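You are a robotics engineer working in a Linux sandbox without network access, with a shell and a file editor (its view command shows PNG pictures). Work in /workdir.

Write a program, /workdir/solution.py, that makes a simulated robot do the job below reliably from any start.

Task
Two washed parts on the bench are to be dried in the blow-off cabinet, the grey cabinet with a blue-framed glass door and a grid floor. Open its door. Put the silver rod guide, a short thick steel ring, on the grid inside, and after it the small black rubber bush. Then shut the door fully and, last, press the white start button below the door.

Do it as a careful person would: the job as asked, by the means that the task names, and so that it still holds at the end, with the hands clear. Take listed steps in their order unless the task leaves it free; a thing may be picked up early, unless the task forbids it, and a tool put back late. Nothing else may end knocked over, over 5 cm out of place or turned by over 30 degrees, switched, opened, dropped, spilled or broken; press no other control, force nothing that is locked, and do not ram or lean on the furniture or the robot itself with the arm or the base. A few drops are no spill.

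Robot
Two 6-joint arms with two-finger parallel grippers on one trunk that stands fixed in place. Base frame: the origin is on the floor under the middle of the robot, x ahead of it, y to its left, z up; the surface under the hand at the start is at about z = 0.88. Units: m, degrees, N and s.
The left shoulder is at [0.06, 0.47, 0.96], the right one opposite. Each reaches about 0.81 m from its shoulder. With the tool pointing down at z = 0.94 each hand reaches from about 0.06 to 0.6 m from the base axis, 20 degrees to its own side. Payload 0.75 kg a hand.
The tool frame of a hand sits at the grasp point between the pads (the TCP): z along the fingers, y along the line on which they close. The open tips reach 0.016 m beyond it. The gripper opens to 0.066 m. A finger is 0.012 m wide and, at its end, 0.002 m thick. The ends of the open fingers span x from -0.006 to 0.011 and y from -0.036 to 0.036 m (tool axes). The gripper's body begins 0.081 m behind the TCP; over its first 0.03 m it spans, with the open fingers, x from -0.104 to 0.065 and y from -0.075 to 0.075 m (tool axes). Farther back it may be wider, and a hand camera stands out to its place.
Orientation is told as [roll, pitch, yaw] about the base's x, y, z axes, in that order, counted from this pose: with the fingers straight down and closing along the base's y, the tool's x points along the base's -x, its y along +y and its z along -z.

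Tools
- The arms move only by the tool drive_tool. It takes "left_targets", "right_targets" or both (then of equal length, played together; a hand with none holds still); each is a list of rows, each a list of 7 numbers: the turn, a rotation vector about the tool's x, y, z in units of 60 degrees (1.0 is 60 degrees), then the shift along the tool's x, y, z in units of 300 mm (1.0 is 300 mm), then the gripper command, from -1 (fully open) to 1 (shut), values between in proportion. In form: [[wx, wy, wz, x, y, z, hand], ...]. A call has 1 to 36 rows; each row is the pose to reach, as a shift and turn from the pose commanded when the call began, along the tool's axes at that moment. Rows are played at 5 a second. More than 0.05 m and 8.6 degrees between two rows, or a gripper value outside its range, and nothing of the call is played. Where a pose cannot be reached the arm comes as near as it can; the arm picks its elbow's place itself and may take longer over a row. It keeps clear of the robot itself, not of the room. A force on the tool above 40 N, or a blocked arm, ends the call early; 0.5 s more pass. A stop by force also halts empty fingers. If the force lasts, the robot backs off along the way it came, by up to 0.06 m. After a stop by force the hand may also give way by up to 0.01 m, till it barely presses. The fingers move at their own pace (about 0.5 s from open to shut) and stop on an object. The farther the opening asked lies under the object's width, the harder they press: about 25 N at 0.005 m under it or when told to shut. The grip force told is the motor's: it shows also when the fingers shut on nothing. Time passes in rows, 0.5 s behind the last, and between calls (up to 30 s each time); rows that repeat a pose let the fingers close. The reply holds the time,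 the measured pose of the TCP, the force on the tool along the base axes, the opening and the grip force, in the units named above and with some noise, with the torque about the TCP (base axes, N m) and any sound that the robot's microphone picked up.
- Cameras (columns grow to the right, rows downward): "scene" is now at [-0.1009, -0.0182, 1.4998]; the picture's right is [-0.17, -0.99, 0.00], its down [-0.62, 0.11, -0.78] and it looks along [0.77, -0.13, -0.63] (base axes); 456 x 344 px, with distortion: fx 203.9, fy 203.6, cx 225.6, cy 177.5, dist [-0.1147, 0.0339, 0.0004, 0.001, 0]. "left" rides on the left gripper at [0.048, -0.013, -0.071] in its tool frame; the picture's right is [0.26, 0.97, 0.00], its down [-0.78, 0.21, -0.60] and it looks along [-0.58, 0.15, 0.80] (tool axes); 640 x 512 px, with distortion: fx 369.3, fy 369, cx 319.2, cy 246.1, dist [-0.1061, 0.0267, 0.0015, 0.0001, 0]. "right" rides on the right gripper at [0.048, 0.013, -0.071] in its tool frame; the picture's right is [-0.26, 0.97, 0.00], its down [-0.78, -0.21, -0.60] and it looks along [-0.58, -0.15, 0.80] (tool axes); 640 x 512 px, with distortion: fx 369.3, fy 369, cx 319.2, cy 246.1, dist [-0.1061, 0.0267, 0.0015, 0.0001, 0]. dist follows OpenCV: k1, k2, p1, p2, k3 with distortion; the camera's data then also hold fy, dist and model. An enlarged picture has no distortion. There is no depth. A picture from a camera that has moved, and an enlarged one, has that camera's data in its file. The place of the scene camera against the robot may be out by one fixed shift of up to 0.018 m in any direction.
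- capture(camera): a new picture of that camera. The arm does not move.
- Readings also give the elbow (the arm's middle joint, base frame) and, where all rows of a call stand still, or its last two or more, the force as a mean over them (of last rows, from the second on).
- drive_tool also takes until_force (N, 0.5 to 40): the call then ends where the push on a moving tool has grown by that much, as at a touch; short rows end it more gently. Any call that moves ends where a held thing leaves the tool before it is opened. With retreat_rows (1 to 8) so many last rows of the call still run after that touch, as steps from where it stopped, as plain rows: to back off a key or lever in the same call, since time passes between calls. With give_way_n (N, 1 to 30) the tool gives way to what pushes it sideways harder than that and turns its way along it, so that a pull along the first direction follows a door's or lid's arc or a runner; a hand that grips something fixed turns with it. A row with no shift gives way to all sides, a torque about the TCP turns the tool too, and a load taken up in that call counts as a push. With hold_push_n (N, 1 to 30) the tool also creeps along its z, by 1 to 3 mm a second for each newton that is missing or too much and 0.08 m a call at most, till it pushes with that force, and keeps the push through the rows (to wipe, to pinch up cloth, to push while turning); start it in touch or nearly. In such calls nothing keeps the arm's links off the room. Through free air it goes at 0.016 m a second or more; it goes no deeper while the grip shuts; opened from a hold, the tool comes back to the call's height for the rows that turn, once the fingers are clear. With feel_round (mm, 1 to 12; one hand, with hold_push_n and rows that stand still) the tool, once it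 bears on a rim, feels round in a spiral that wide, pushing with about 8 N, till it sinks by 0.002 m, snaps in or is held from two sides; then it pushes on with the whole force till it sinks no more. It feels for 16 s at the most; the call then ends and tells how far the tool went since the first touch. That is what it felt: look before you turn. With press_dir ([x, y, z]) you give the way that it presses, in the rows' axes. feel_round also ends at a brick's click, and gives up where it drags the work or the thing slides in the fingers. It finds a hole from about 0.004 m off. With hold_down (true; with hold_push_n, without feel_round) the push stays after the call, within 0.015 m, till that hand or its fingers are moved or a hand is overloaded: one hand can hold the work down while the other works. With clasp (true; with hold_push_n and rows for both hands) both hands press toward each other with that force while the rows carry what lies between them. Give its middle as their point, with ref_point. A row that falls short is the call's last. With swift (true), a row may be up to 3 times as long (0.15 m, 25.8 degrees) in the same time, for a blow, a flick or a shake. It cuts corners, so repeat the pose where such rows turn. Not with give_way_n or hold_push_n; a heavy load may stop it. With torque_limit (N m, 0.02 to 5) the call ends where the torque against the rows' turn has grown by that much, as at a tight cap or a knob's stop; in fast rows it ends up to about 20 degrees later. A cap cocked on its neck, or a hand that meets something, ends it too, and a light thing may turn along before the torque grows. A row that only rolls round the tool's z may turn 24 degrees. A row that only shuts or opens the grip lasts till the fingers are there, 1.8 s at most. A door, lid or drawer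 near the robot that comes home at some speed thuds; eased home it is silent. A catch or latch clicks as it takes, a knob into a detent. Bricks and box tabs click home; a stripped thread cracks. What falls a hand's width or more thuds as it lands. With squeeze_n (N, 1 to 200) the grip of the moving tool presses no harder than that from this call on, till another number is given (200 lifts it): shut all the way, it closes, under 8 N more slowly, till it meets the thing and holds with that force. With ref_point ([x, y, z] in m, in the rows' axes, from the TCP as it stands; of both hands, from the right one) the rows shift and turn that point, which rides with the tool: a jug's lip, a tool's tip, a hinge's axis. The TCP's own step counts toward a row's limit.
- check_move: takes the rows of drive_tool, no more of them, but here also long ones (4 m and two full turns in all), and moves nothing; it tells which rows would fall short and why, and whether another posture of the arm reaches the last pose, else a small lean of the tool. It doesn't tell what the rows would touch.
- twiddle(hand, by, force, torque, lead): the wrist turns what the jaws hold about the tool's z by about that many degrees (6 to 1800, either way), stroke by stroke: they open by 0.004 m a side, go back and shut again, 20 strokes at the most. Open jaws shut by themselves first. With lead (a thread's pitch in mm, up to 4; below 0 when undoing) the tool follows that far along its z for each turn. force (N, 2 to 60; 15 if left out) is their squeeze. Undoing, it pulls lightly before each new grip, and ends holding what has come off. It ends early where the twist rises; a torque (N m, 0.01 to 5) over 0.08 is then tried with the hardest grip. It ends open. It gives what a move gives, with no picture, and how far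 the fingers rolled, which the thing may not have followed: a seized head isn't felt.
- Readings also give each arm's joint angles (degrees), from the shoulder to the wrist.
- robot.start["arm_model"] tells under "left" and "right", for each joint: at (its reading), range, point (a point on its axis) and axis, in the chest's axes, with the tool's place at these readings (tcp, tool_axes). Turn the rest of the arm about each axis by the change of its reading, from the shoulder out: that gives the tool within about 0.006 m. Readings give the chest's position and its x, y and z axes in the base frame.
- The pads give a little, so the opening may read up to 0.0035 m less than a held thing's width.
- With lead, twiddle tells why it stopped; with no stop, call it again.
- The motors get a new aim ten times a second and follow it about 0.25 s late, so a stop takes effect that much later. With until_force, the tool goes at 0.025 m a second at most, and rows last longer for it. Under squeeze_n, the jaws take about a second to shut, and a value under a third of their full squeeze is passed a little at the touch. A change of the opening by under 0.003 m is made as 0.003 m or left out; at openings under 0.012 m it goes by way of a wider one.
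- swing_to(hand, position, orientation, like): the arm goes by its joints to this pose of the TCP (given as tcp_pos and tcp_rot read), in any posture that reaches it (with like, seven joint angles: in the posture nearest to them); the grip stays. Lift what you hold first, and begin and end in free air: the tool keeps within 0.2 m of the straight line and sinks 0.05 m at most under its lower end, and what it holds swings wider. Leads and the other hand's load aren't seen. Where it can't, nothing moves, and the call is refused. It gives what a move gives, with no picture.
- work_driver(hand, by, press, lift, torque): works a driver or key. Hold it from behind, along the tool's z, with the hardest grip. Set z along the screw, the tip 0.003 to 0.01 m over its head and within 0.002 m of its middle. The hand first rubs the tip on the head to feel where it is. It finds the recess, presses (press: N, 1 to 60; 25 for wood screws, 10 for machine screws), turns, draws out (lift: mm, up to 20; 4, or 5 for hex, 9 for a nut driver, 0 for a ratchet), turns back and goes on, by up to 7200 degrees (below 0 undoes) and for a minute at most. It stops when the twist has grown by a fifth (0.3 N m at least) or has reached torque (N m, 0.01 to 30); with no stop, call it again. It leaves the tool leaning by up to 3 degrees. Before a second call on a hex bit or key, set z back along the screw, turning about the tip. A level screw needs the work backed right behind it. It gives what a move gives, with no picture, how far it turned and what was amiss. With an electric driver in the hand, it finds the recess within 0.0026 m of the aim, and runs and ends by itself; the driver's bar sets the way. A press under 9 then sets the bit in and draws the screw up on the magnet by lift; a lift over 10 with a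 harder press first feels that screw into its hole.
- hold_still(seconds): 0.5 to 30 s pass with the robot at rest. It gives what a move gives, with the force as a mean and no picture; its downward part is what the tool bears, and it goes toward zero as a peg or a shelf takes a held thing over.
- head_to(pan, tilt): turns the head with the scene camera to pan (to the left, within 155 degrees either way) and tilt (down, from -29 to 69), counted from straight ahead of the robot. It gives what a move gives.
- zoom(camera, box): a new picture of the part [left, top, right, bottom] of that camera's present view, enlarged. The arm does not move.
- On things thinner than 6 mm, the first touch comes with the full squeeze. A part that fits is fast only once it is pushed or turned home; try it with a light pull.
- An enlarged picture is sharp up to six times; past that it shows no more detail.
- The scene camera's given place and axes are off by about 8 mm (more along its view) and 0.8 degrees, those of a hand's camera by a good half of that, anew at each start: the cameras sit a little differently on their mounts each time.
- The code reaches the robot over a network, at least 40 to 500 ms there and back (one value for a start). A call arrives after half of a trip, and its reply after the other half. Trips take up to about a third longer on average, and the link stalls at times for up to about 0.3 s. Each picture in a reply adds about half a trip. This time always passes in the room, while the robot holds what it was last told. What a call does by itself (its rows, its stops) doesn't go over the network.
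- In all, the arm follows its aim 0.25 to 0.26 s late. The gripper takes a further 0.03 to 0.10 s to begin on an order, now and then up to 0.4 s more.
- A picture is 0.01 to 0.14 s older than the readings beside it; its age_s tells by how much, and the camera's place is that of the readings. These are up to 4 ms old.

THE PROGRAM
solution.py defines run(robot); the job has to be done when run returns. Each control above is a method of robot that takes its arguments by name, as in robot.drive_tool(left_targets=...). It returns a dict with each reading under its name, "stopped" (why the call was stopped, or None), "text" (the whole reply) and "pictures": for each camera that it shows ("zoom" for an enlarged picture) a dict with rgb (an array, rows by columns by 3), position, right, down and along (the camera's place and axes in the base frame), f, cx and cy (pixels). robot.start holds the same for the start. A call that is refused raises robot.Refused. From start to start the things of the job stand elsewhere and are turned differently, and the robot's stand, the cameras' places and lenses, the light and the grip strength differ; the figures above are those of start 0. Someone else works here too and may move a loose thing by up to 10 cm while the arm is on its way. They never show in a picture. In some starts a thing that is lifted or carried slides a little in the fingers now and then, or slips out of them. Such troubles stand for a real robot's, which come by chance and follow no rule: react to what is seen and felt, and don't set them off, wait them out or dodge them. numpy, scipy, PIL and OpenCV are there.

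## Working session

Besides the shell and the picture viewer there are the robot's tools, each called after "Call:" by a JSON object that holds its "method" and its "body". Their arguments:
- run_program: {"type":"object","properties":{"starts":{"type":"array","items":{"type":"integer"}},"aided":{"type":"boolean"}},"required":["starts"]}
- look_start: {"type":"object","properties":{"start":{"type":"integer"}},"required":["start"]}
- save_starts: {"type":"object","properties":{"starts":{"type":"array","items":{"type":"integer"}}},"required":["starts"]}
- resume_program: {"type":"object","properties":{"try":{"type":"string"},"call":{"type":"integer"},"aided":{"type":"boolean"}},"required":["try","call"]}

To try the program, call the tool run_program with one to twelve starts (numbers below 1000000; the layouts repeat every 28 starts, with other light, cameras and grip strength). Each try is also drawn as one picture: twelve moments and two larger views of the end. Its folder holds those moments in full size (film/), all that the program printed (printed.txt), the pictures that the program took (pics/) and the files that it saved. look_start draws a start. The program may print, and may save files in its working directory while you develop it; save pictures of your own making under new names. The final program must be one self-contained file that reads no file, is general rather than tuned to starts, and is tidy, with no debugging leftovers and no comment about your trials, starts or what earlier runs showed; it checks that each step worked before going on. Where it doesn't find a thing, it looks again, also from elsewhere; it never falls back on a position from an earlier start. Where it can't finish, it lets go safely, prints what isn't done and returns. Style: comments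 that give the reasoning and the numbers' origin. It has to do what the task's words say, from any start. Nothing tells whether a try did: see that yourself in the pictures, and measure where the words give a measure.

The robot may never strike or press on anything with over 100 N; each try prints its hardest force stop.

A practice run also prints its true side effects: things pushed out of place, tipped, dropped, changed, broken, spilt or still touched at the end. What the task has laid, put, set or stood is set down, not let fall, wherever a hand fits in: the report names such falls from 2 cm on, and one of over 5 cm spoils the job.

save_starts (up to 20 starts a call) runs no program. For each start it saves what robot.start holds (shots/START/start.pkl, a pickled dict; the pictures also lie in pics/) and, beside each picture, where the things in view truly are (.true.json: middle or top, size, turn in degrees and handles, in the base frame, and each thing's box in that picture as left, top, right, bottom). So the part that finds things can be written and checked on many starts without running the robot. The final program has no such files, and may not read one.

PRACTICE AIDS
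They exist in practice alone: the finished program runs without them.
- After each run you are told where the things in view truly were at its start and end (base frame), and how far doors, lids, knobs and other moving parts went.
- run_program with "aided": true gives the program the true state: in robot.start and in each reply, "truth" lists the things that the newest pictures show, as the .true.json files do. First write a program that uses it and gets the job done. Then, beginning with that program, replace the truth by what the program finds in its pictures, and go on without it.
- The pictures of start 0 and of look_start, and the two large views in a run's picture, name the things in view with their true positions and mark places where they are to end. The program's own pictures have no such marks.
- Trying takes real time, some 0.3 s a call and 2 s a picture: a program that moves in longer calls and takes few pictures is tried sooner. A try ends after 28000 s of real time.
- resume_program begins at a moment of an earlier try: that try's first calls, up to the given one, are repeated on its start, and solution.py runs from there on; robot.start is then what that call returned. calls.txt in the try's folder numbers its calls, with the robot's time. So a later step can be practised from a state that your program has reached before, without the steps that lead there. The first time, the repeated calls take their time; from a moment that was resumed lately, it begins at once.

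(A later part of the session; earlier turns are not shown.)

```bash
cd /workdir/dev && cat -n p4_job.py | sed -n 1,280p
```

```text
     1	# -------------------------------------------------------------------------------- the job
     2	
     3	AJAR = 42       # the handle is pulled this far; beyond it the wrist would near the head's post
     4	WIDE_OPEN = 92
     5	NEARLY_SHUT = 28
     6	SEEN, SURE = 0.3, 0.45
     7	LOOK_FROM = (0.075, 0.035, 0.0)
     8	PICK_OPENING = 0.054
     9	CARRY_HEIGHT = 0.035
    10	
    11	
    12	class Job:
    13	    def __init__(self, robot):
    14	        self.robot = robot
    15	        self.right, self.left = Arm(robot, "right"), Arm(robot, "left")
    16	        self.cabinet, self.angle = None, 0.0
    17	        self.places = {}                # where each part was last seen
    18	        self.doubted = np.zeros(3)      # the last place that the head was asked to confirm
    19	        self.tilt, self.taken_at = None, None   # the tool's tilt and pose at the last grasp
    20	        self.head_fix = np.eye(3)       # turn of the scene camera on its mount
    21	        self.head_lift = np.zeros(3)
    22	        self.mount = None               # the right hand's camera in its tool frame
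    23	        self.mount_share = 0.0
    24	        self.left_home = self.left.aim
    25	
    26	    # -- looking
    27	
    28	    def glance(self, point, width):
    29	        """Turn the head to a point and return a picture that spans `width` there."""
    30	        start = self.robot.start["pictures"]["scene"]
    31	        offset = point[:2] - HEAD_POST
    32	        ahead = np.linalg.norm(offset) - np.linalg.norm(start["position"][:2] - HEAD_POST)
    33	        below = start["position"][2] - point[2]
    34	        self.robot.head_to(pan=float(np.degrees(np.arctan2(offset[1], offset[0]))),
    35	                           tilt=float(np.clip(np.degrees(np.arctan2(below, ahead)), -25, 68)))
    36	        size = np.array(start["rgb"].shape[1::-1])
    37	        half = start["f"] * width / 2 / np.hypot(ahead, below) * size / size[0]
    38	        view = self.enlarge("scene", np.array([start["cx"], start["cy"]]), half, size)
    39	        view.pose = frame(view.pose[:3, 3] + self.head_lift, view.pose[:3, :3] @ self.head_fix)
    40	        return view
    41	
    42	    def enlarge(self, camera, centre, half, size):
    43	        box = np.r_[np.maximum(centre - half, 0), np.minimum(centre + half, size)]
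    44	        reply = self.robot.zoom(camera=camera, box=[int(edge) for edge in box])
    45	        return View(reply["pictures"]["zoom"])
    46	
    47	    def hand_view(self):
    48	        """Picture of the right hand's camera at its true pose, with the fingers blanked out."""
    49	        arm = self.right
    50	        view = View(self.robot.capture(camera="right")["pictures"]["right"])
    51	        if self.mount_share < 0.93 and arm.opening > FULL_OPENING - 0.001:
    52	            self.calibrate_mount(view, arm.read)
    53	        view.pose = arm.pose @ self.mount
    54	        fingers = finger_points(arm.opening)
    55	        fingers = fingers[fingers[:, 2] > -0.05]
    56	        hidden = np.zeros(view.hidden.shape, np.uint8)
    57	        for side in (-1, 1):
    58	            pixels = view.project(fingers[side * fingers[:, 1] >= 0], self.mount)
    59	            cv2.fillConvexPoly(hidden, cv2.convexHull(pixels.astype(np.int32)), 1)
    60	        if len(arm.load):
    61	            pixels = view.project(arm.load, self.mount)
    62	            cv2.fillConvexPoly(hidden, cv2.convexHull(pixels.astype(np.int32)), 1)
    63	        view.hidden = cv2.dilate(hidden, np.ones((9, 9))) > 0
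    64	        return view
    65	
    66	    def calibrate_mount(self, view, tool):
    67	        view.pose = np.linalg.inv(tool) @ view.pose
    68	        mount, share = fit_mount(view)
    69	        if share >= self.mount_share:
    70	            self.mount, self.mount_share = mount if share > 0.7 else view.pose, share
    71	
    72	    def sight_cabinet(self, angle_spread=0.01):
    73	        """Learn the right hand's error from its view of the cabinet. False if too little fits."""
    74	        arm, view = self.right, self.hand_view()
    75	        # Only the sideways error carries over from posture to posture, as it is mostly the
    76	        # cabinet's. Where the picture leaves the rest open, the readings are the best guess.
    77	        view.pose = nudged(arm.read, arm.error * [1, 1, 0, 0, 0, 0]) @ self.mount
    78	        camera, angle, fitting, in_view = fit_camera(view, self.cabinet, self.angle, angle_spread)
    79	        error = difference(camera @ np.linalg.inv(self.mount), arm.read)
    80	        if (fitting < max(30, 0.5 * in_view) or np.linalg.norm(error[:3]) > 0.06
    81	                or np.linalg.norm(error[3:]) > 10):
    82	            return False
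    83	        arm.error, self.angle = error, angle
    84	        return True
    85	
    86	    def find_cabinet(self):
    87	        view = View(self.robot.start["pictures"]["scene"])
    88	        for pan, tilt in ((0, 38), (-25, 35), (25, 35), (0, 25), (None, None)):
    89	            rough, support = search_cabinet(view)
    90	            if support > 0.6:
    91	                close = self.glance(apply(rough, [0, -0.208, 1.1]), 0.75)
    92	                self.cabinet, camera, share = fit_cabinet(close, rough)
    93	                if share > 0.6:
    94	                    self.head_lift = camera[:3, 3] - close.pose[:3, 3]
    95	                    self.head_fix = close.pose[:3, :3].T @ camera[:3, :3]
    96	                    self.calibrate_mount(View(self.robot.start["pictures"]["right"]),
    97	                                         self.right.read)
    98	                    return
    99	            if pan is not None:
   100	                self.robot.head_to(pan=pan, tilt=tilt)
   101	                view = View(self.robot.capture(camera="scene")["pictures"]["scene"])
   102	        raise Failed("the cabinet with the blue door is not in sight")
   103	
   104	    def see_door(self, expected):
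   105	        """Measure the door's angle, looking first where it is expected."""
   106	        for guess, width in ((expected, 0.8), (45, 1.2), (0, 0.8), (90, 1.2)):
   107	            view = self.glance(apply(swung(self.cabinet, guess), [0, -0.21, 1.13]), width)
   108	            angle, share = fit_door(view, self.cabinet, np.arange(0, 111, 1.0))
   109	            if share > 0.3:
   110	                self.angle = angle
   111	                return angle
   112	        raise Failed("the door's outline cannot be made out")
   113	
   114	    # -- moving about
   115	
   116	    def room(self, without=None, floor=None):
   117	        return Room(self.cabinet, self.angle,
   118	                    [item for item in self.places.items() if item[0] is not without], floor)
   119	
   120	    def local(self, pose):
   121	        """Where the pose's origin lies in the cabinet's frame."""
   122	        return apply(np.linalg.inv(self.cabinet), pose[:3, 3])
   123	
   124	    def trail(self):
   125	        """How far the right hand is held back from its aim on its way toward the cabinet."""
   126	        return self.local(self.right.aim)[0] - self.local(self.right.pose)[0]
   127	
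   128	    def at_cabinet(self, tip, tilt, yaw):
   129	        return self.cabinet @ tip_pose(tip, tilt, yaw)
   130	
   131	    def at_door(self, angle, tip, tilt, yaw):
   132	        """Like at_cabinet, but the tip (not the yaw) is given in the frame of the opened door."""
   133	        return self.at_cabinet(turn("z", -angle) @ tip, tilt, yaw)
   134	
   135	    def park(self, height=1.08):
   136	        """Put the right hand where it hides neither the bench nor the cabinet from the head."""
   137	        goal = tip_pose([self.cabinet[0, 3] - 0.16, self.right.shoulder[1], height], 20, 0)
   138	        if np.linalg.norm(difference(goal, self.right.aim)[:3]) > 0.005:
   139	            self.right.travel(self.room(), goal)
   140	            self.right.regain_aim()
   141	
   142	    # -- the door
   143	
   144	    def pull_handle(self):
   145	        arm = self.right
   146	
   147	        def on_handle(angle):
   148	            # The bar lies 14 mm behind the fingertips. The hand keeps its heading while the
   149	            # round bar turns between the pads, as the wrist could not follow the door round.
   150	            yaw = 20 - 0.25 * angle
   151	            tip = turn("z", -angle) @ HANDLE + 0.014 * turn("z", yaw)[:, 0]
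   152	            return self.at_cabinet(tip, 62, yaw)
   153	
   154	        arm.grip(FULL_OPENING)
   155	        arm.travel(self.room(), backed(on_handle(self.angle), 0.13))
   156	        spread = 0.01 if self.angle < 1 else 2
   157	        self.sight_cabinet(spread)
   158	        arm.move(backed(on_handle(self.angle), 0.07))
   159	        self.sight_cabinet(spread)
   160	        arm.wanted_opening = 0.045
   161	        arm.settle(on_handle(self.angle), 0.004)
   162	        arm.grip(0)
   163	        if 0.006 < arm.opening < 0.018:
   164	            arm.move(*map(on_handle, np.linspace(self.angle, self.angle + 6, 4)[1:]), speed=0.03)
   165	            arm.move(*map(on_handle, np.linspace(self.angle + 6, AJAR, 10)[1:]), speed=0.08)
   166	        arm.grip(0.036)
   167	        arm.move(backed(arm.aim, 0.07), speed=0.08)
   168	        self.see_door(AJAR)
   169	
   170	    def push_open(self):
   171	        """Reach round the door's free edge and push its frame from the inside."""
   172	        arm = self.right
   173	
   174	        def behind(angle, gap, radius=0.388):
   175	            return self.at_door(angle, [DOOR[0][1] + gap, -radius, 1.16], 62, 75 + angle / 10)
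   176	
   177	        arm.grip(0)
   178	        arm.travel(self.room(), self.at_door(self.angle, [-0.02, -0.5, 1.16], 55, 50))
   179	        arm.travel(self.room(), behind(self.angle, 0.045))
   180	        arm.move(*(behind(angle, 0) for angle in np.linspace(self.angle, WIDE_OPEN - 6, 12)),
   181	                 behind(WIDE_OPEN - 5, 0), speed=0.07, rest=0)
   182	        arm.move(behind(WIDE_OPEN, 0), speed=0.03)
   183	        arm.move(behind(WIDE_OPEN, 0.07))
   184	        self.angle = WIDE_OPEN
   185	        self.park()
   186	        self.see_door(WIDE_OPEN)
   187	
   188	    def open_door(self):
   189	        # The hand starts out close to the drill's guard, so it first draws straight back.
   190	        self.right.move(shifted(self.right.aim, -0.06 * self.cabinet[:3, 0]))
   191	        for _ in range(5):
   192	            if self.angle < 30:
   193	                self.pull_handle()
   194	            else:
   195	                self.push_open()
   196	            if self.angle > WIDE_OPEN - 10:
   197	                return
   198	        raise Failed(f"the door stays at {self.angle:.0f} degrees")
   199	
   200	    def swing_back(self):
   201	        """Push the open door back with the left hand, which is on its outer side."""
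   202	        arm = self.left
   203	
   204	        def outside(angle, gap):
   205	            return self.at_door(angle, [-gap, -0.26, 1.033], 57, -angle - 15)
   206	
   207	        # It goes as far as it reaches with ease, but leaves the catch to the right hand.
   208	        end = next((angle for angle in range(12, NEARLY_SHUT, 2)
   209	                    if arm.ease(arm.posture(outside(angle, 0))) > 20), NEARLY_SHUT)
   210	        arm.grip(0)
   211	        arm.travel(self.room(), outside(self.angle, 0.05))
   212	        arm.move(*(outside(angle, 0) for angle in np.linspace(self.angle, end + 6, 14)),
   213	                 speed=0.05, rest=0)
   214	        arm.move(outside(end, 0), speed=0.02)
   215	        arm.move(outside(end, 0.06))
   216	        self.angle = end
   217	        arm.travel(self.room(), self.left_home)
   218	        self.see_door(end)
   219	
   220	    def press_home(self):
   221	        """Push the door shut at its top corner, with the tool nearly level and so at its stiffest."""
   222	        arm = self.right
   223	
   224	        def outside(angle, gap):
   225	            return self.at_door(angle, [-gap, -0.38, 1.285], 80, 5)
   226	
   227	        arm.grip(0)
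   228	        arm.travel(self.room(), outside(self.angle, 0.05))
   229	        clicks = arm.clicks
   230	        arm.move(*(outside(angle, 0) for angle in np.linspace(self.angle, min(self.angle, 6), 6)),
   231	                 speed=0.04, rest=0)
   232	        arm.move(outside(0, 0.02), speed=0.02, rest=0)
   233	        # The arm gives 1 mm for about 3 N here and trails by 4 mm in free air. So 7 mm is a light
   234	        # touch on a latched door, and 13 mm is the 25 N that a stiff catch may need.
   235	        for gap in np.arange(0.012, -0.04, -0.004):
   236	            stopped = arm.move(outside(0, gap), speed=0.02)
   237	            if stopped or self.trail() > (0.0055 if arm.clicks > clicks else 0.013):
   238	                break
   239	        arm.move(outside(0, 0.08))
   240	        self.angle = 0
   241	        self.park()
   242	        self.see_door(0)
   243	
   244	    def shut_door(self):
   245	        for _ in range(5):
   246	            if self.angle > NEARLY_SHUT + 12:
   247	                self.swing_back()
   248	            else:
   249	                self.press_home()
   250	                if self.angle < 0.8:
   251	                    return
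   252	        raise Failed(f"the door stays open by {self.angle:.1f} degrees")
   253	
   254	    # -- the parts
   255	
   256	    def find_part(self, part):
   257	        """Look where the part was last seen, then all over the bench and the grid."""
   258	        spots = [apply(self.cabinet, [-0.07, y, BENCH_Z]) for y in (-0.5, -0.29, -0.08, -0.71)]
   259	        spots += [apply(self.cabinet, [0.12, y, GRID_Z]) for y in (-0.29, -0.12)]
   260	        last = self.places.pop(part, None)
   261	        if last is not None:
   262	            spots.insert(0, spot_under(last))
   263	
   264	        def matches():
   265	            views = []
   266	            for spot in spots:
   267	                # At 0.3 m across, the picture is enlarged six times and at its sharpest.
   268	                views.append(self.glance(spot + [0, 0, 0.015], 0.3))
   269	                yield search_part(views[-1], part, spot, self.room(), fallen=False)
   270	            for spot, view in zip(spots, views):
   271	                yield search_part(view, part, spot, self.room(), fallen=True)
   272	
   273	        # The second round has the arm elsewhere, in case it stood in the way.
   274	        for height in (1.08, 1.2):
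   275	            self.park(height)
   276	            score, pose = choose(matches(), SURE)
   277	            if score > SEEN:
   278	                self.places[part] = pose
   279	                return
   280	        raise Failed(f"the {part.name} is not in sight")
```

```bash
cd /workdir/dev && cat -n p4_job.py | sed -n 281,520p; cat p5_run.py; cat wrap.py; cat mk.sh; cat ld.py; cat t24.py; cat t20.py; cat e4.py
```

```text
   281	
   282	    def on_grid(self, part):
   283	        x, y, z = self.local(self.places[part])
   284	        return z > GRID_Z and x > 0.055 and -0.378 < y < -0.038
   285	
   286	    def grasp_pose(self, part, pose, tilt, yaw):
   287	        # The fingertips go 4 mm past the part's axis, so that it crosses the middle of the pads.
   288	        height = part.tip_height if pose[2, 2] > 0.9 else 0.009
   289	        tip = spot_under(pose) + [0, 0, height] + 0.004 * turn("z", yaw)[:, 0]
   290	        return tip_pose(tip, tilt, yaw)
   291	
   292	    def bearing(self, point):
   293	        offset = point[:2] - self.right.shoulder[:2]
   294	        return np.degrees(np.arctan2(offset[1], offset[0]))
   295	
   296	    def best_grasp(self, part, tilt):
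   297	        """Comfort and tool pose of the best way to take the part with the tool at this tilt."""
   298	        pose = self.places[part]
   299	        room = self.room(part, spot_under(pose)[2])
   300	        yaws = self.bearing(pose[:3, 3]) + np.array(sorted(range(-60, 61, 6), key=abs))
   301	        if abs(pose[2, 2]) < 0.9:
   302	            # Lying on its side, it is taken square across or square by its ends.
   303	            axis = np.degrees(np.arctan2(pose[1, 2], pose[0, 2]))
   304	            yaws = yaws[np.abs((yaws - axis + 45) % 90 - 45) < 13]
   305	        return choose((self.right.comfort(room, [grasp, backed(grasp, LOOK_FROM[0])], PICK_OPENING),
   306	                       grasp) for yaw in yaws for grasp in [self.grasp_pose(part, pose, tilt, yaw)])
   307	
   308	    def way_in(self, down):
   309	        """Poses before the cabinet and over the slot, from which the hand comes down to `down`."""
   310	        over = shifted(down, [0, 0, CARRY_HEIGHT])
   311	        depth = self.local(over @ frame(TIP))[0] + 0.05
   312	        return shifted(over, -depth * self.cabinet[:3, 0]), over
   313	
   314	    def best_slot(self, part, tilt):
   315	        """Comfort, place and tool pose of the best way to set the part down at this tilt."""
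   316	        room = self.room(part, GRID_Z)
   317	        # The guide goes to the left of the bush, so that the arm need not reach over it. Both
   318	        # stand wholly on the grid, which begins 40 mm behind the door.
   319	        across = (-0.19, -0.205, -0.22) if part is GUIDE else (-0.27, -0.285, -0.255)
   320	        slots = [part.standing(apply(self.cabinet, [x, y, GRID_Z]))
   321	                 for y in across for x in (0.10, 0.085)]
   322	        return choose((self.right.comfort(room, [down, *self.way_in(down)], 0.044), slot, down)
   323	                      for slot in slots for aside in (0, -10, -20, -30)
   324	                      for down in [self.grasp_pose(part, slot, tilt,
   325	                                                   self.bearing(slot[:3, 3]) + aside)])
   326	
   327	    def sight_part(self, part, reach):
   328	        """Find the part in the hand's picture and put the miss down to the hand. Returns it."""
   329	        known = self.places[part]
   330	        score, pose = track_part(self.hand_view(), part, known, reach)
   331	        if score < SEEN:
   332	            raise Failed(f"the {part.name} is not where it was")
   333	        miss = known[:3, 3] - pose[:3, 3]
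   334	        # The hand is seldom 20 mm out. Before believing more, let the head look once again.
   335	        if np.linalg.norm(miss) > 0.02 and np.linalg.norm(known[:3, 3] - self.doubted) > 0.01:
   336	            self.doubted = known[:3, 3]
   337	            raise Failed(f"the {part.name} seems to be {1000 * np.linalg.norm(miss):.0f} mm aside")
   338	        self.right.error[:3] += miss
   339	        return np.linalg.norm(miss)
   340	
   341	    def holding(self):
   342	        return self.right.wanted_opening == 0 and 0.015 < self.right.opening < 0.045
   343	
   344	    def pick(self, part):
   345	        arm, pose = self.right, self.places[part]
   346	        # The part stays upright only if it is set down at the tilt at which it was taken.
   347	        comfort, self.tilt, grasp = choose(
   348	            (min(comfort, self.best_slot(part, tilt)[0]), tilt, grasp)
   349	            for tilt in (41, 45, 37, 49, 53, 33)
   350	            for comfort, grasp in [self.best_grasp(part, tilt)])
   351	        if comfort <= 0:
   352	            raise Failed(f"the hand cannot get at the {part.name}")
   353	        arm.wanted_opening = FULL_OPENING
   354	        arm.travel(self.room(), backed(grasp, LOOK_FROM[0]))
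   355	        self.sight_part(part, 0.04)
   356	        arm.wanted_opening = PICK_OPENING
   357	        for distance in LOOK_FROM[1:]:
   358	            if arm.settle(backed(grasp, distance)):
   359	                raise Failed(f"the hand met something on its way down to the {part.name}")
   360	            miss = self.sight_part(part, 0.015)
   361	        if miss > 0.002:
   362	            arm.settle(grasp)
   363	        arm.grip(0)
   364	        if not self.holding():
   365	            raise Failed(f"the fingers shut to {1000 * arm.opening:.0f} mm, not on the {part.name}")
   366	        arm.load, self.taken_at = apply(np.linalg.inv(arm.pose) @ pose, part.points()), grasp
   367	        lifted = shifted(backed(grasp, 0.02), [0, 0, 0.045])
   368	        # Should the part slip out and stop the arm, the hand still comes clear of it.
   369	        if arm.move(shifted(grasp, [0, 0, 0.03]), lifted, speed=0.06):
   370	            arm.move(lifted)
   371	
   372	    def lower(self, down):
   373	        """Lower the hand till what it holds bears on the floor, then take the weight off again."""
   374	        arm = self.right
   375	        arm.move(shifted(down, [0, 0, 0.008]), speed=0.04)
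   376	        heights = [arm.pose[2, 3]]
   377	        for depth in np.arange(-0.004, 0.035, 0.004):
   378	            stopped = arm.move(shifted(down, [0, 0, -depth]), speed=0.02)
   379	            heights.append(arm.pose[2, 3])
   380	            # Going down, the arm follows step for step until the part stands on something.
   381	            if stopped or len(heights) > 2 and heights[-3] - heights[-1] < 0.003:
   382	                break
   383	        else:
   384	            raise Failed("no floor was felt under the part")
   385	        arm.move(shifted(arm.aim, [0, 0, arm.pose[2, 3] - arm.aim[2, 3] - 0.003]), speed=0.03)
   386	
   387	    def let_go(self):
   388	        arm = self.right
   389	        arm.grip(arm.opening + 0.018)
   390	        arm.load = np.zeros((0, 3))
   391	        arm.move(shifted(arm.aim, [0, 0, CARRY_HEIGHT]), speed=0.06, rest=0)
   392	
   393	    def place(self, part):
   394	        arm = self.right
   395	        _, slot, down = self.best_slot(part, self.tilt)
   396	        before, over = self.way_in(down)
   397	        # From here the hand's camera sees the panel past the part.
   398	        arm.travel(self.room(part), self.at_cabinet([-0.075, -0.27, 1.035], self.tilt, 25))
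   399	        self.sight_cabinet(2)
   400	        if arm.move(before, over, speed=0.08) or not self.holding():
   401	            raise Failed(f"the {part.name} did not get into the cabinet")
   402	        self.places[part] = slot
   403	        self.lower(down)
   404	        self.let_go()
   405	        arm.move(shifted(before, [0, 0, 0.035]), speed=0.08)
   406	
   407	    def put_in(self, part):
   408	        """Go on until the part is seen on the grid, wherever it gets to in between."""
   409	        for _ in range(10):
   410	            if not self.holding():
   411	                self.right.load = np.zeros((0, 3))
   412	                self.find_part(part)
   413	                if self.on_grid(part):
   414	                    return
   415	            try:
   416	                if not self.holding():
   417	                    self.pick(part)
   418	                if self.holding():
   419	                    self.place(part)
   420	            except Failed as trouble:
   421	                print(f"Trying again: {trouble}.")
   422	                self.back_off(self.right)
   423	        raise Failed(f"the {part.name} could not be set on the grid")
   424	
   425	    def load_cabinet(self):
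   426	        self.find_part(BUSH)    # the hand has to keep clear of it while it takes the guide
   427	        # Setting the bush down could disturb the guide, so that is looked at once more.
   428	        for part in (GUIDE, BUSH, GUIDE):
   429	            self.put_in(part)
   430	
   431	    def back_off(self, arm):
   432	        """Come away from whatever the hand is at, letting go of all but a part."""
   433	        if arm.wanted_opening == 0 and arm.opening > 0.003 and not self.holding():
   434	            arm.grip(min(arm.opening + 0.018, FULL_OPENING))
   435	        arm.retrace(self.room())
   436	
   437	    # -- the button
   438	
   439	    def press_start(self, firmness):
   440	        arm = self.right
   441	
   442	        def facing(gap):
   443	            # Leaning 56 degrees, the hand clears both the bench and the door. Its foremost point
   444	            # is then the fingertips' upper corner, 3 mm ahead of their middle and 4 mm above it.
   445	            return self.at_cabinet(START_BUTTON - [gap + 0.003, 0, 0.003], 56, 8)
   446	
   447	        # Open fingers leave the panel in view; they shut only for the last 35 mm.
   448	        arm.wanted_opening = FULL_OPENING
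   449	        arm.travel(self.room(), shifted(facing(0.075), [0, 0, 0.04]))
   450	        sighted = self.sight_cabinet()
   451	        arm.settle(shifted(facing(0.04), [0, 0, 0.005]))
   452	        if self.sight_cabinet() or sighted:
   453	            clicks = arm.clicks
   454	            arm.grip(0)
   455	            arm.settle(facing(0.01))
   456	            start = arm.aim
   457	            # The button clicks after 3 of its 4 mm, so one more step takes it home.
   458	            for depth in np.arange(0.006, 0.035, 0.003):
   459	                clicked = arm.clicks > clicks
   460	                stopped = arm.move(shifted(start, depth * self.cabinet[:3, 0]), speed=0.02)
   461	                if stopped or clicked or self.trail() > firmness:
   462	                    break
   463	        arm.move(shifted(facing(0.03), [0, 0, 0.02]), shifted(facing(0.05), [0, 0, 0.05]))
   464	        self.park()
   465	
   466	    def started(self):
   467	        """Whether the amber (blowing) or the green (dry) lamp is lit."""
   468	        view = self.glance(apply(self.cabinet, [0, -0.208, 0.95]), 0.3)
   469	        brightness = view.rgb.mean(-1)
   470	        patch = np.mgrid[0:1, -0.005:0.0051:0.001, -0.005:0.0051:0.001].reshape(3, -1).T
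   471	        *lamps, display = (np.nanpercentile(
   472	            sample(brightness, view.project(apply(self.cabinet, spot + patch))), 70)
   473	            for spot in (*LAMPS, DISPLAY))
   474	        # A dark lamp has 0.4 of the display's brightness, a lit one about twice as much as it.
   475	        return max(lamps) > 0.9 * display
   476	
   477	    def start_cycle(self):
   478	        for firmness in (0.006, 0.008, 0.012):
   479	            self.press_start(firmness)
   480	            if self.started():
   481	                return
   482	        raise Failed("no lamp lights up after pressing START")
   483	
   484	    def recover(self):
   485	        """After a step has failed, bring both hands into the open and look at the door anew."""
   486	        if self.cabinet is None:
   487	            return
   488	        if not np.allclose(self.left.aim, self.left_home, atol=0.001):
   489	            self.back_off(self.left)
   490	            self.left.travel(self.room(), self.left_home)
   491	        self.back_off(self.right)
   492	        if self.holding():
   493	            # A part that is still held is stood back where it came from.
   494	            self.right.travel(Room(self.cabinet, self.angle), shifted(self.taken_at, [0, 0, 0.04]))
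   495	            self.lower(self.taken_at)
   496	            self.let_go()
   497	        self.see_door(self.angle)
   498	        self.park()
   499	
   500	
   501	def choose(options, enough=1.0):
   502	    """The first of these (merit, ...) tuples that is good enough, or else the best of them."""
   503	    best = None
   504	    for option in options:
   505	        if best is None or option[0] > best[0]:
   506	            best = option
   507	        if option[0] >= enough:
   508	            break
   509	    return best
   510	
   511	
   512	def spot_under(pose):
   513	    """The point of the bench or the grid that lies under a part."""
   514	    return np.r_[pose[:2, 3], GRID_Z if pose[2, 3] > GRID_Z else BENCH_Z]
   515	
   516	
def run(robot):
    job = Job(robot)
    steps = [("find the cabinet", job.find_cabinet), ("open the door", job.open_door),
             ("put the guide and the bush on the grid", job.load_cabinet),
             ("shut the door", job.shut_door), ("press START", job.start_cycle)]
    # Each step goes by what it sees, so one that fails can be begun again.
    setbacks = 0
    while steps and setbacks < 3:
        name, step = steps[0]
        try:
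            step()
            steps.pop(0)
        except (Failed, robot.Refused) as trouble:
            print(f"Could not {name}: {trouble}.")
            setbacks += 1
            try:
                job.recover()
            except (Failed, robot.Refused) as trouble:
                print(f"Could not get clear: {trouble}.")
    if steps:
        print(f"Not done: {'; '.join(name for name, _ in steps)}.")
    else:
        print("Done: both parts are on the grid, the door is shut and the cabinet has started.")

# ---- development wrapper
import pickle as _pk, sys as _sys
np.set_printoptions(precision=4,suppress=True,linewidth=200)
_TRUTH={}; _LOG=[]; _JOB=[]; _TR=[]; _print=print
def _tp(*a): _TR.append(' '.join(map(str,a)))
def print(*a): _tp('!!',*a); _print(*a)
class _Spy:
    def __init__(s,r): s._r=r; s.start=r.start; s.Refused=r.Refused; s.n=0; s._t(r.start)
    def _t(s,r):
        for t in r.get('truth') or []: _TRUTH[t['name']]=t
    def __getattr__(s,name):
        f=getattr(s._r,name)
        def call(**kw):
            r=f(**kw); s.n+=1; s._t(r)
            fr=_sys._getframe(1); names=[]
            while fr and len(names)<5: names.append(fr.f_code.co_name); fr=fr.f_back
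            names='<'.join(n for n in names if n not in('play','run','_main','<module>','call','open_door','put_in','shut_door','load_cabinet','start_cycle','_run_code'))[:44]
            extra={a:b for a,b in r.items() if not a.startswith(('left_','right_','chest','head','time','text','pict','truth','stopped')) and a not in('taken','stops so far') and 'joints allow' not in a and 'cx and cy' not in a}
            if name=='drive_tool':
                k='left' if 'left_targets' in kw else 'right'; j=r[k+'_joint angles']; lag=''
                if _JOB:
                    a=getattr(_JOB[0],k); row=np.array(kw[k+'_targets'][-1]); c=a.command@frame(row[3:6]*.3,rotvec(row[:3]*60))
                    d=difference(frame(r[k+'_tcp_pos'],tool_axes(*r[k+'_tcp_rot'])),c); lag=f'lag {(d[:3]*1000).round().astype(int)} {np.linalg.norm(d[3:]):.1f}'
                _tp(f"#{s.n} {r['time_s']} {names} {k[0]}{len(kw[k+'_targets'])} p{np.round(r[k+'_tcp_pos'],3)} {lag} F{np.round(r[k+'_wrist_force']).astype(int)} o{r[k+'_opening']*1000:.1f} g{r[k+'_gripper_force']:.0f} J{np.round(j[:2]+j[3:]).astype(int)}",('STOP '+str(r['stopped'])) if r['stopped'] else '',extra or '')
            elif name=='swing_to': _tp(f'#{s.n} swing_to',kw,r['right_tcp_pos'],r['right_tcp_rot'],r['right_joint angles'],r['stopped'])
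            elif extra or r.get('stopped'): _tp(f'#{s.n}',name,extra,r.get('stopped'))
            for c,p in (r.get('pictures') or {}).items():
                J=_JOB[0] if _JOB else None
                _LOG.append(dict(n=s.n,who=names,cam=kw.get('camera'),pic=p,truth=dict(_TRUTH),state=J and dict(cabinet=J.cabinet,angle=J.angle,read=J.right.read,error=J.right.error.copy(),opening=J.right.opening,mount=J.mount,head_fix=J.head_fix,head_lift=J.head_lift,places={k.name:v for k,v in J.places.items()})))
            return r
        return call
def _trace(obj,name,fmt):
    f=getattr(obj,name) if not isinstance(obj,dict) else obj[name]
    def g(*a,**k):
        r=f(*a,**k); _tp('   >',name,fmt(r,*a,**k)); return r
    if isinstance(obj,dict): obj[name]=g
    else: setattr(obj,name,g)
def _err(e): return f'{(e[:3]*1000).round(1)} {e[3:].round(1)}'
def _door(): return _TRUTH.get('blow-off cabinet door',{}).get('now')
def _cab(c):
    p=_TRUTH.get('blow-off cabinet door',{}).get('pivot'); return f'{c[:2,3]} yaw {rotvec_of(c[:3,:3])[2]:.2f} true {p}'
def _rel(part,pose):
    if pose is None: return 'none'
    J=_JOB[0]; q=apply(np.linalg.inv(J.cabinet),pose[:3,3]); t=_TRUTH.get('test bush' if part is BUSH else 'wet rod guide'); p=_TRUTH.get('blow-off cabinet door',{}).get('pivot')
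    return f'{part.name} rel {q.round(4)} up {pose[2,2]:.2f}'+(f' off {((q-(np.array(t["centre"])-[p[0],p[1],0]))*1000).round(1)} tilt {t.get("tilt")}' if t and p else '')
_trace(globals(),'fit_cabinet',lambda r,*a:f'{_cab(r[0])} share {r[2]:.2f}')
_trace(globals(),'fit_mount',lambda r,v:f'{_err(difference(r[0],v.pose))} share {r[1]:.2f}')
_trace(globals(),'fit_door',lambda r,*a:f'{r[0]:.2f} share {r[1]:.2f} true {_door()}')
_trace(globals(),'fit_camera',lambda r,*a:f'{_err(difference(r[0]@np.linalg.inv(_JOB[0].mount),_JOB[0].right.read))} angle {r[1]:.1f} n {r[2]}/{r[3]}')
_trace(globals(),'search_part',lambda r,v,part,*a,**k:f'{_rel(part,r[1])} score {r[0]:.2f}')
_trace(globals(),'track_part',lambda r,v,part,*a,**k:f'{_rel(part,r[1])} score {r[0]:.2f}')
_trace(Job,'started',lambda r,*a:r)
_init=Job.__init__
def _ji(s,r): _init(s,r); _JOB[:]=[s]
Job.__init__=_ji
_main=run
def run(robot):
    _TRUTH.clear(); _LOG.clear(); _JOB.clear(); _TR.clear()
    try: _main(_Spy(robot))
    finally: _pk.dump(_LOG,open('log.pkl','wb')); open('trace.txt','w').write('\n'.join(_TR)+'\n')
#!/bin/sh
cd /workdir/dev; cat p1_head.py p2_vision.py p3_arm.py p4_job.py $1 wrap.py > ../solution.py
import pickle,json,sys,time
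exec(''.join(open('/workdir/dev/'+f).read() for f in ('p1_head.py','p2_vision.py','p3_arm.py','p4_job.py')))
np.set_printoptions(precision=4,suppress=True,linewidth=200)
def log(run): return pickle.load(open(f'/workdir/runs/{run}/log.pkl','rb'))
def sview(e):
    v=View(e['pic']); s=e['state']
    if e['cam']=='scene': v.pose=frame(v.pose[:3,3]+s['head_lift'],v.pose[:3,:3]@s['head_fix'])
    elif s['mount'] is not None: v.pose=nudged(s['read'],s['error'])@s['mount']
    return v
def draw(v,pts,k=2,col=(255,0,0),im=None,r=1):
    if im is None: im=cv2.resize(np.clip(v.rgb,0,255).astype(np.uint8),None,fx=k,fy=k,interpolation=cv2.INTER_CUBIC)
    for p in v.project(pts): cv2.circle(im,(int((p[0]+.5)*k),int((p[1]+.5)*k)),r,col,-1)
    return im
def save(n,im): cv2.imwrite(n,im[...,::-1])
exec(open('t10.py').read().split("if __name__")[0])
D=pickle.load(open('/tmp/handle.pkl','rb')); FULL=DOOR_EDGES.copy()
def go(e):
    v=hv(e); s=e['state']; v.pose=s['read']@s['mount']
    cam,a,n,m=fit_camera(v,s['cabinet'],s['angle'],.01); d=difference(cam@np.linalg.inv(s['mount']),s['read']); return f"{(d[:3]*1000).round().astype(int)} {d[3:].round().astype(int)} {n}/{m}"
for run,E,P in D:
    DOOR_EDGES=FULL; a=[go(e) for e in E]
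    p=FULL[0]; DOOR_EDGES=FULL[:,~((np.abs(p[:,1]+.373)<.001)&(p[:,2]<1.235))]; b=[go(e) for e in E]
    print(run[4:],'|',*a,'||',*b)
exec(open('t10.py').read().split("if __name__")[0])
import re
for run in sys.argv[1:]:
    tr=open(f'/workdir/runs/{run}/trace.txt').read()
    ref=re.findall(r'refine_part (rod guide|rubber bush) rel \[([^\]]*)\]',tr)
    E=[e for e in log(run) if 'sight_part' in e['who']]; k=0; row=[]
    for e in E:
        v=hv(e); s=e['state']; P=s['places']
        nm=min(P,key=lambda n:np.linalg.norm(P[n][:3,3]-nudged(s['read'],s['error'])[:3,3])); part=GUIDE if nm=='rod guide' else BUSH
        t=time.time(); sc,p=track_part(v,part,P[nm],0.04 if s['opening']>.06 else .015); t=time.time()-t
        rel=apply(np.linalg.inv(s['cabinet']),p[:3,3]); r=np.array(ref[k][1].split(),float) if k<len(ref) else rel*np.nan
        if sc>.3 or np.linalg.norm(rel-r)<.02: k+=1
        row.append(f"{nm[-5]}{sc:.2f} m{((p[:3,3]-P[nm][:3,3])*1000).round().astype(int)} d{np.linalg.norm(rel-r)*1000:.0f}")
    print(run,' | '.join(row))
def run(robot):
    # practice only: tip both parts over to get pictures of fallen parts
    job = Job(robot); job.find_cabinet(); job.open_door()
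    job.find_part(BUSH); job.find_part(GUIDE); arm=job.right
    for part,y in ((BUSH,-0.25),(GUIDE,-0.42)):
        job.pick(part); job.places.pop(part)
        p=job.at_cabinet([-0.08,y,0.95],50,job.bearing(apply(job.cabinet,[-0.08,y,0.9])))
        arm.travel(job.room(),p)
        q=p@frame(axes=turn('z',-115))
        arm.move(p@frame(axes=turn('z',-60)),q,shifted(q,[0,0,-0.025]))
        arm.grip(0.06); arm.load=np.zeros((0,3)); arm.move(shifted(q,[0,0,0.03]),shifted(p@frame(axes=turn('z',-60)),[0,0,0.03]),shifted(p,[0,0,0.03]))
        job.park()
    for y in (-0.5,-0.29,-0.08): job.glance(apply(job.cabinet,[-0.07,y,0.895]),0.3)
    for y in (-0.29,-0.12): job.glance(apply(job.cabinet,[0.12,y,1.027]),0.3)
    for part,nm in ((GUIDE,'wet rod guide'),(BUSH,'test bush')):
        c=np.array(_TRUTH[nm]['centre']); print(nm,_TRUTH[nm])
        if c[2]>0.85:
            for yaw in (0,-30):
                g=tip_pose(c,45,job.bearing(c)+yaw)
                arm.wanted_opening=0.066
                try:
                    arm.travel(job.room(),backed(g,0.075)); job.hand_view(); arm.move(backed(g,0.04)); job.hand_view(); arm.move(backed(g,0.075))
                except Failed as e: print(e)
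```

```bash
cd /workdir/dev && cat t10.py | head -30; cat fake.py; echo ------; cat fake2.py; ls ../runs | tail -30; cat ../runs/010_start51/trace.txt | head -40
```

```text
exec(open('ld.py').read())
def hv(e):
    v=sview(e); s=e['state']; fingers=finger_points(s['opening']); fingers=fingers[fingers[:,2]>-0.05]; hid=np.zeros(v.hidden.shape,np.uint8)
    for side in (-1,1): cv2.fillConvexPoly(hid,cv2.convexHull(v.project(fingers[side*fingers[:,1]>=0],s['mount']).astype(np.int32)),1)
    v.hidden=cv2.dilate(hid,np.ones((9,9)))>0; return v
if __name__=='__main__':
  ims=[]
  for e in [e for e in log('007_start1') if 'press_start' in e['who']][:3]:
    v=hv(e); s=e['state']; cam,a,n=fit_camera(v,s['cabinet'],s['angle'],.01); print(n)
    px,_=cabinet_outline(v,s['cabinet'],a,cam); im=np.clip(v.rgb,0,255).astype(np.uint8).copy()
    b=cv2.cvtColor(np.clip(np.nan_to_num(v.blueness())*600,0,255).astype(np.uint8),cv2.COLOR_GRAY2RGB)
    v.pose=cam; A=np.radians(np.arange(0,360,20)); ring=v.project(apply(s['cabinet'],START_BUTTON+.011*np.c_[0*A,np.cos(A),np.sin(A)]))
    for p in np.vstack([px,ring]):
        if np.abs(p).max()<2000: cv2.circle(im,tuple(p.astype(int)),2,(255,0,0),-1)
    ims.append(np.vstack([im,b]))
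  save('/tmp/m.png',cv2.resize(np.hstack(ims),None,fx=.8,fy=.8,interpolation=cv2.INTER_AREA))
# kinematic stand-in: checks reach and clearance of the planned moves offline
import pickle,json,sys,time
exec(''.join(open(f).read() for f in ('p1_head.py','p2_vision.py','p3_arm.py','p4_job.py')))
np.set_printoptions(precision=3,suppress=True,linewidth=200)
class Fake:
    class Refused(Exception): pass
    def __init__(s,n):
        s.start=pickle.load(open(f'/workdir/shots/{n}/start.pkl','rb')); s.r=dict(s.start); s.stats={}
    def drive_tool(s,**kw):
        k='left' if 'left_targets' in kw else 'right'; a=getattr(s.job,k); prev=a.command
        fr=sys._getframe(1); names=[]
        while fr and len(names)<4: names.append(fr.f_code.co_name); fr=fr.f_back
        key='<'.join(names[1:3])+':'+str(sys._getframe(3).f_lineno if names[2] in('settle',) else sys._getframe(2).f_lineno)
        for row in kw[k+'_targets']:
            row=np.array(row); c=a.command@frame(row[3:6]*.3,rotvec(row[:3]*60)); d=difference(c,prev); prev=c
            assert np.linalg.norm(d[:3])<=.05 and np.linalg.norm(d[3:])<=8.6,(key,d)
            q=a.posture(c); e=a.ease(q); cl=a.clearance(s.job.room(getattr(s,"held",None) or sys._getframe(3).f_locals.get("part") if names[2]=="place" else None),q) if q is not None and names[1]=='travel' else a.clearance(s.job.room(sys._getframe(3).f_locals.get('part'),GRID_Z),q) if q is not None and names[1:3]==['move','place'] else 1
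            st=s.stats.setdefault(key,[99,1,0,None]); st[2]+=1; st[1]=min(st[1],cl)
            if e<st[0]: st[0]=e; st[3]=q
        rpy=Rotation.from_matrix(c[:3,:3]@np.diag([-1,1,-1])).as_euler('xyz',degrees=True)
        s.r=dict(s.r,**{k+'_tcp_pos':c[:3,3],k+'_tcp_rot':rpy,k+'_opening':max((1-row[6])*.033,s.hold)}); return s.r
def make(n):
    T={t['name']:t for c in('scene','right') for t in json.load(open(f'/workdir/shots/{n}/pics/000_{c}.true.json'))['things']}
    f=Fake(n); f.hold=0; j=Job(f); f.job=j; j.cabinet=frame([*T['blow-off cabinet door']['pivot'][:2],0])
    j.sight_cabinet=lambda *a:True
    def see(e): j.angle=e; return e
    j.see_door=see
    return f,j,T
if __name__=='__main__':
  for n in map(int,sys.argv[1:]):
    f,j,T=make(n); t=time.time(); f.hold=.012; j.pull_handle(); f.hold=0; j.push_open(); j.shut_door(); print('start',n,j.cabinet[:2,3],round(time.time()-t,1))
    for k,(e,c,r,q) in f.stats.items():
        if e<15 or c<.022 or r>30: print('  ',k,'ease',round(e),'clear',round(c,3),'rows',r,q if q is None else q.round())
------
exec(open('fake.py').read().split("if __name__")[0])
for n in (map(int,sys.argv[1:]) if sys.argv[1:] else range(28)):
    f,j,T=make(n); t=time.time(); j.angle=92
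    j.sight_part=lambda *a:0; j.hand_view=lambda:None
    for p,nm in ((GUIDE,'wet rod guide'),(BUSH,'test bush')): j.places[p]=p.standing(np.r_[T[nm]["centre"][:2],BENCH_Z])
    j.right.move(shifted(j.right.aim,[-0.06,0,0])); j.park(); f.stats={}
    def low(down): j.right.move(down)
    j.lower=low
    out=f'start {n} {j.cabinet[:2,3]}'
    try:
      for p in (GUIDE,BUSH):
        rel=j.local(j.places[p])[:2]; f.hold=.026
        j.pick(p); s=j.best_slot(p,j.tilt); g=j.best_grasp(p,j.tilt); yw=lambda P:np.degrees(np.arctan2(P[1,2],P[0,2]))
        path=j.right.plan(j.room(p),j.at_cabinet([-0.075,-0.27,1.035],j.tilt,25))
        out+=f' | {rel} t{j.tilt} g{g[0]:.2f} y{yw(g[1]):.0f} s{s[0]:.2f} {j.local(s[1])[:2]} y{yw(s[2]):.0f} mindx {min(j.local(q@frame(TIP))[0] for q in path):.3f}'
        j.place(p); f.hold=0; j.park()
      j.angle=0; j.press_start(.006)
    except Failed as e: out+=f' FAILED {e}'
    print(out,round(time.time()-t,1))
    for k,(e,c,r,q) in f.stats.items():
        if e<10 or c<.02: print('  ',k,'ease',round(e),'clear',round(c,3),'rows',r,q if q is None else q.round())
003_start3
004_start8
005_start17
006_start0
007_start1
007_start3
007_start6
007_start7
008_start32
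008_start33
008_start38
008_start41
008_start44
008_start51
009_start28
009_start30
009_start34
010_start41
010_start51
010_start55
010_start58
010_start59
010_start72
   > fit_cabinet [0.489  0.1526] yaw -0.52 true [0.475, 0.158, 1.004] share 0.92
   > fit_mount [ 2.2 -3.9  7.2] [-0.3 -0.2  0.4] share 0.97
#3 3.6 move r4 p[ 0.243 -0.47   1.157] lag [ 3  0 -1] 0.2 F[ 9 -1  9] o66.0 g0 J[  0 -29  98   0 112   0]  
#4 4.8 grip<pull_handle r3 p[ 0.243 -0.47   1.157] lag [ 3  0 -1] 0.3 F[ 8 -2  6] o66.0 g0 J[  0 -29  98   0 112   0]  
#5 8.6 travel<pull_handle r15 p[ 0.341 -0.278  1.229] lag [ 0  3 -4] 1.0 F[4 8 8] o66.0 g0 J[ 50 -33 107 -34  53  37]  
   > fit_camera [ -7.9  -3.4 -19.7] [-1.2 -4.4 -0.3] angle -0.0 n 44/56
#7 10.6 move<pull_handle r4 p[ 0.394 -0.26   1.222] lag [-4  0 -3] 0.5 F[-9 -4 -9] o66.0 g0 J[ 40 -23 100 -22  49  28]  
   > fit_camera [-19.8  -7.6 -12.4] [-1.6  0.5  0.8] angle -0.0 n 37/56
#9 13.5 move<settle<pull_handle r9 p[ 0.455 -0.237  1.195] lag [-13  -2  10] 2.3 F[-32 -12   7] o44.9 g0 J[ 37 -14 100 -28  35  35]  
#10 14.4 move<settle<pull_handle r2 p[ 0.454 -0.238  1.195] lag [-24  -4  18] 3.2 F[-7 -3 -2] o45.1 g0 J[ 37 -14 100 -28  35  36] STOP stopped in row 2 (right hand): the force on the tool passed its limit at 58 N (the readings are from after the stop); the commanded pose is now the measured one 
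#11 15.8 grip<pull_handle r3 p[ 0.453 -0.235  1.195] lag [-1  2  0] 0.5 F[-4  4  0] o10.3 g33 J[ 38 -14 100 -27  35  36]  
#12 18.2 move<pull_handle r9 p[ 0.436 -0.234  1.191] lag [ 8 -5  7] 2.8 F[21  6 11] o7.5 g33 J[ 42 -16 104 -40  37  48]  
#13 21.8 move<pull_handle r19 p[ 0.257 -0.166  1.19 ] lag [ 43 -60   6] 3.2 F[-6  3  6] o7.7 g33 J[ 85 -16 103 -62  78  86] STOP stopped in row 16 (right hand): the force on the tool passed its limit at 40 N (the readings are from after the stop); the commanded pose is now the measured one 
#14 23.1 grip<pull_handle r3 p[ 0.26  -0.166  1.19 ] lag [2 0 0] 0.4 F[-1  4  4] o35.7 g0 J[ 85 -16 103 -62  78  85]  
#15 24.9 move<pull_handle r6 p[ 0.2   -0.174  1.216] lag [ 3  3 -7] 1.5 F[ 1  2 -7] o35.7 g0 J[ 98 -17  99 -63  92  86]  
   > fit_door 29.43 share 0.92 true 29.6
#18 27.6 grip<pull_handle r3 p[ 0.199 -0.174  1.217] lag [ 3  3 -6] 1.3 F[ 0  4 -4] o65.7 g0 J[ 98 -17  99 -63  92  86]  
#19 28.7 travel<pull_handle r3 p[ 0.168 -0.185  1.239] lag [ 1  3 -7] 1.3 F[ 2  2 -8] o65.7 g0 J[105 -18  96 -64  98  80]  
   > fit_camera [-1.6  4.9 -4.9] [-2.7 -1.   0.3] angle 30.5 n 70/91
#21 30.5 move<pull_handle r3 p[ 0.196 -0.181  1.207] lag [ 2  3 -2] 1.3 F[-4 11  7] o65.7 g0 J[ 98 -20 102 -62  89  83]  
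   > fit_camera [-1.4  5.  -5.7] [-2.6 -1.3  0.2] angle 30.8 n 74/98
#23 33.2 move<settle<pull_handle r7 p[ 0.256 -0.174  1.182] lag [ 2 -3  5] 0.8 F[-3 -1  4] o44.7 g0 J[ 85 -19 107 -60  75  82]  
#24 34.1 move<settle<pull_handle r2 p[ 0.255 -0.172  1.177] lag [ 4 -4  4] 0.5 F[1 1 6] o44.7 g0 J[ 85 -19 107 -60  75  83]  
#25 35.5 grip<pull_handle r3 p[ 0.254 -0.169  1.176] lag [ 3 -1  4] 0.8 F[3 0 4] o8.7 g33 J[ 85 -19 107 -60  74  83]  
#26 37.9 move<pull_handle r9 p[ 0.226 -0.147  1.177] lag [ 5 -3 -1] 0.6 F[ 7 -8 -9] o8.6 g33 J[ 91 -14 103 -61  81  87]  
#27 40.4 move<pull_handle r10 p[ 0.199 -0.123  1.177] lag [ 3 -4 -1] 0.3 F[  4 -12  -8] o8.6 g33 J[ 96  -8  97 -61  87  90]  
#28 41.8 grip<pull_handle r3 p[ 0.198 -0.122  1.177] lag [ 3 -4  0] 0.4 F[  3 -10  -7] o35.6 g0 J[ 96  -8  96 -61  87  90]  
#29 43.5 move<pull_handle r6 p[ 0.138 -0.131  1.21 ] lag [ 3 -3  0] 0.4 F[  5 -12  -9] o35.6 g0 J[107  -7  89 -62  99  90]  
   > fit_door 39.46 share 0.85 true 39.8
#32 46.2 grip<push_open r3 p[ 0.138 -0.131  1.211] lag [ 3 -3  0] 0.6 F[ 4 -8 -6] o0.0 g26 J[107  -7  89 -62  99  90]  
#33 48.6 travel<push_open r9 p[ 0.149 -0.232  1.178] lag [2 0 1] 0.4 F[-5  6  8] o0.0 g26 J[ 98 -47 121 -42  67  53]  
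#34 53.6 travel<push_open r22 p[ 0.287 -0.205  1.176] lag [ 2 -4  0] 0.4 F[-6 -6 -6] o0.0 g26 J[ 25 -28 116  59  60 -70]  
#35 61.4 move<push_open r36 p[0.107 0.082 1.175] lag [ 4 -5 -1] 0.7 F[  0 -14  -7] o0.0 g26 J[86  3 86 -5 27  7]  
#36 62.3 move<push_open r2 p[0.106 0.099 1.175] lag [ 4 -4 -1] 0.7 F[ -1 -15  -8] o0.0 g26 J[86  6 82 -5 28  7]  
#37 64.3 move<push_open r7 p[0.105 0.134 1.175] lag [ 4 -3 -1] 0.6 F[  0 -17  -9] o0.0 g26 J[86 13 72 -4 30  6]  
#38 65.7 move<push_open r4 p[0.1   0.071 1.162] lag [  3   4 -13] 1.9 F[ 2 17  6] o0.0 g26 J[86  1 90 -5 26  6]  
#39 71.7 travel<park<push_open r27 p[ 0.33  -0.476  1.1  ] lag [ 2 -1 -1] 0.9 F[-7  2 -6] o0.0 g26 J[ -5 -29 111   5  79  -5]  
#40 swing_to {'hand': 'right', 'position': [0.32729546722903385, -0.47490718176056335, 1.101631840196366], 'orientation': [2.765446160835297, -18.717045937200307, -1.0693570890390907], 'like': [-4.8, -28.6, 0.0, 111.4, 4.9, 78.8, -4.7]} [0.3289, -0.4755, 1.0992] [3.1, -18.4, -1.3] [-4.2, -28.6, 0.0, 111.6, 4.1, 78.9, -3.6] None
   > fit_door 91.01 share 0.89 true 91.0
   > search_part rubber bush rel [-0.0874 -0.4012  0.895 ] up 1.00 off [-2.4 -1.2  0. ] tilt 0 score 0.68
```

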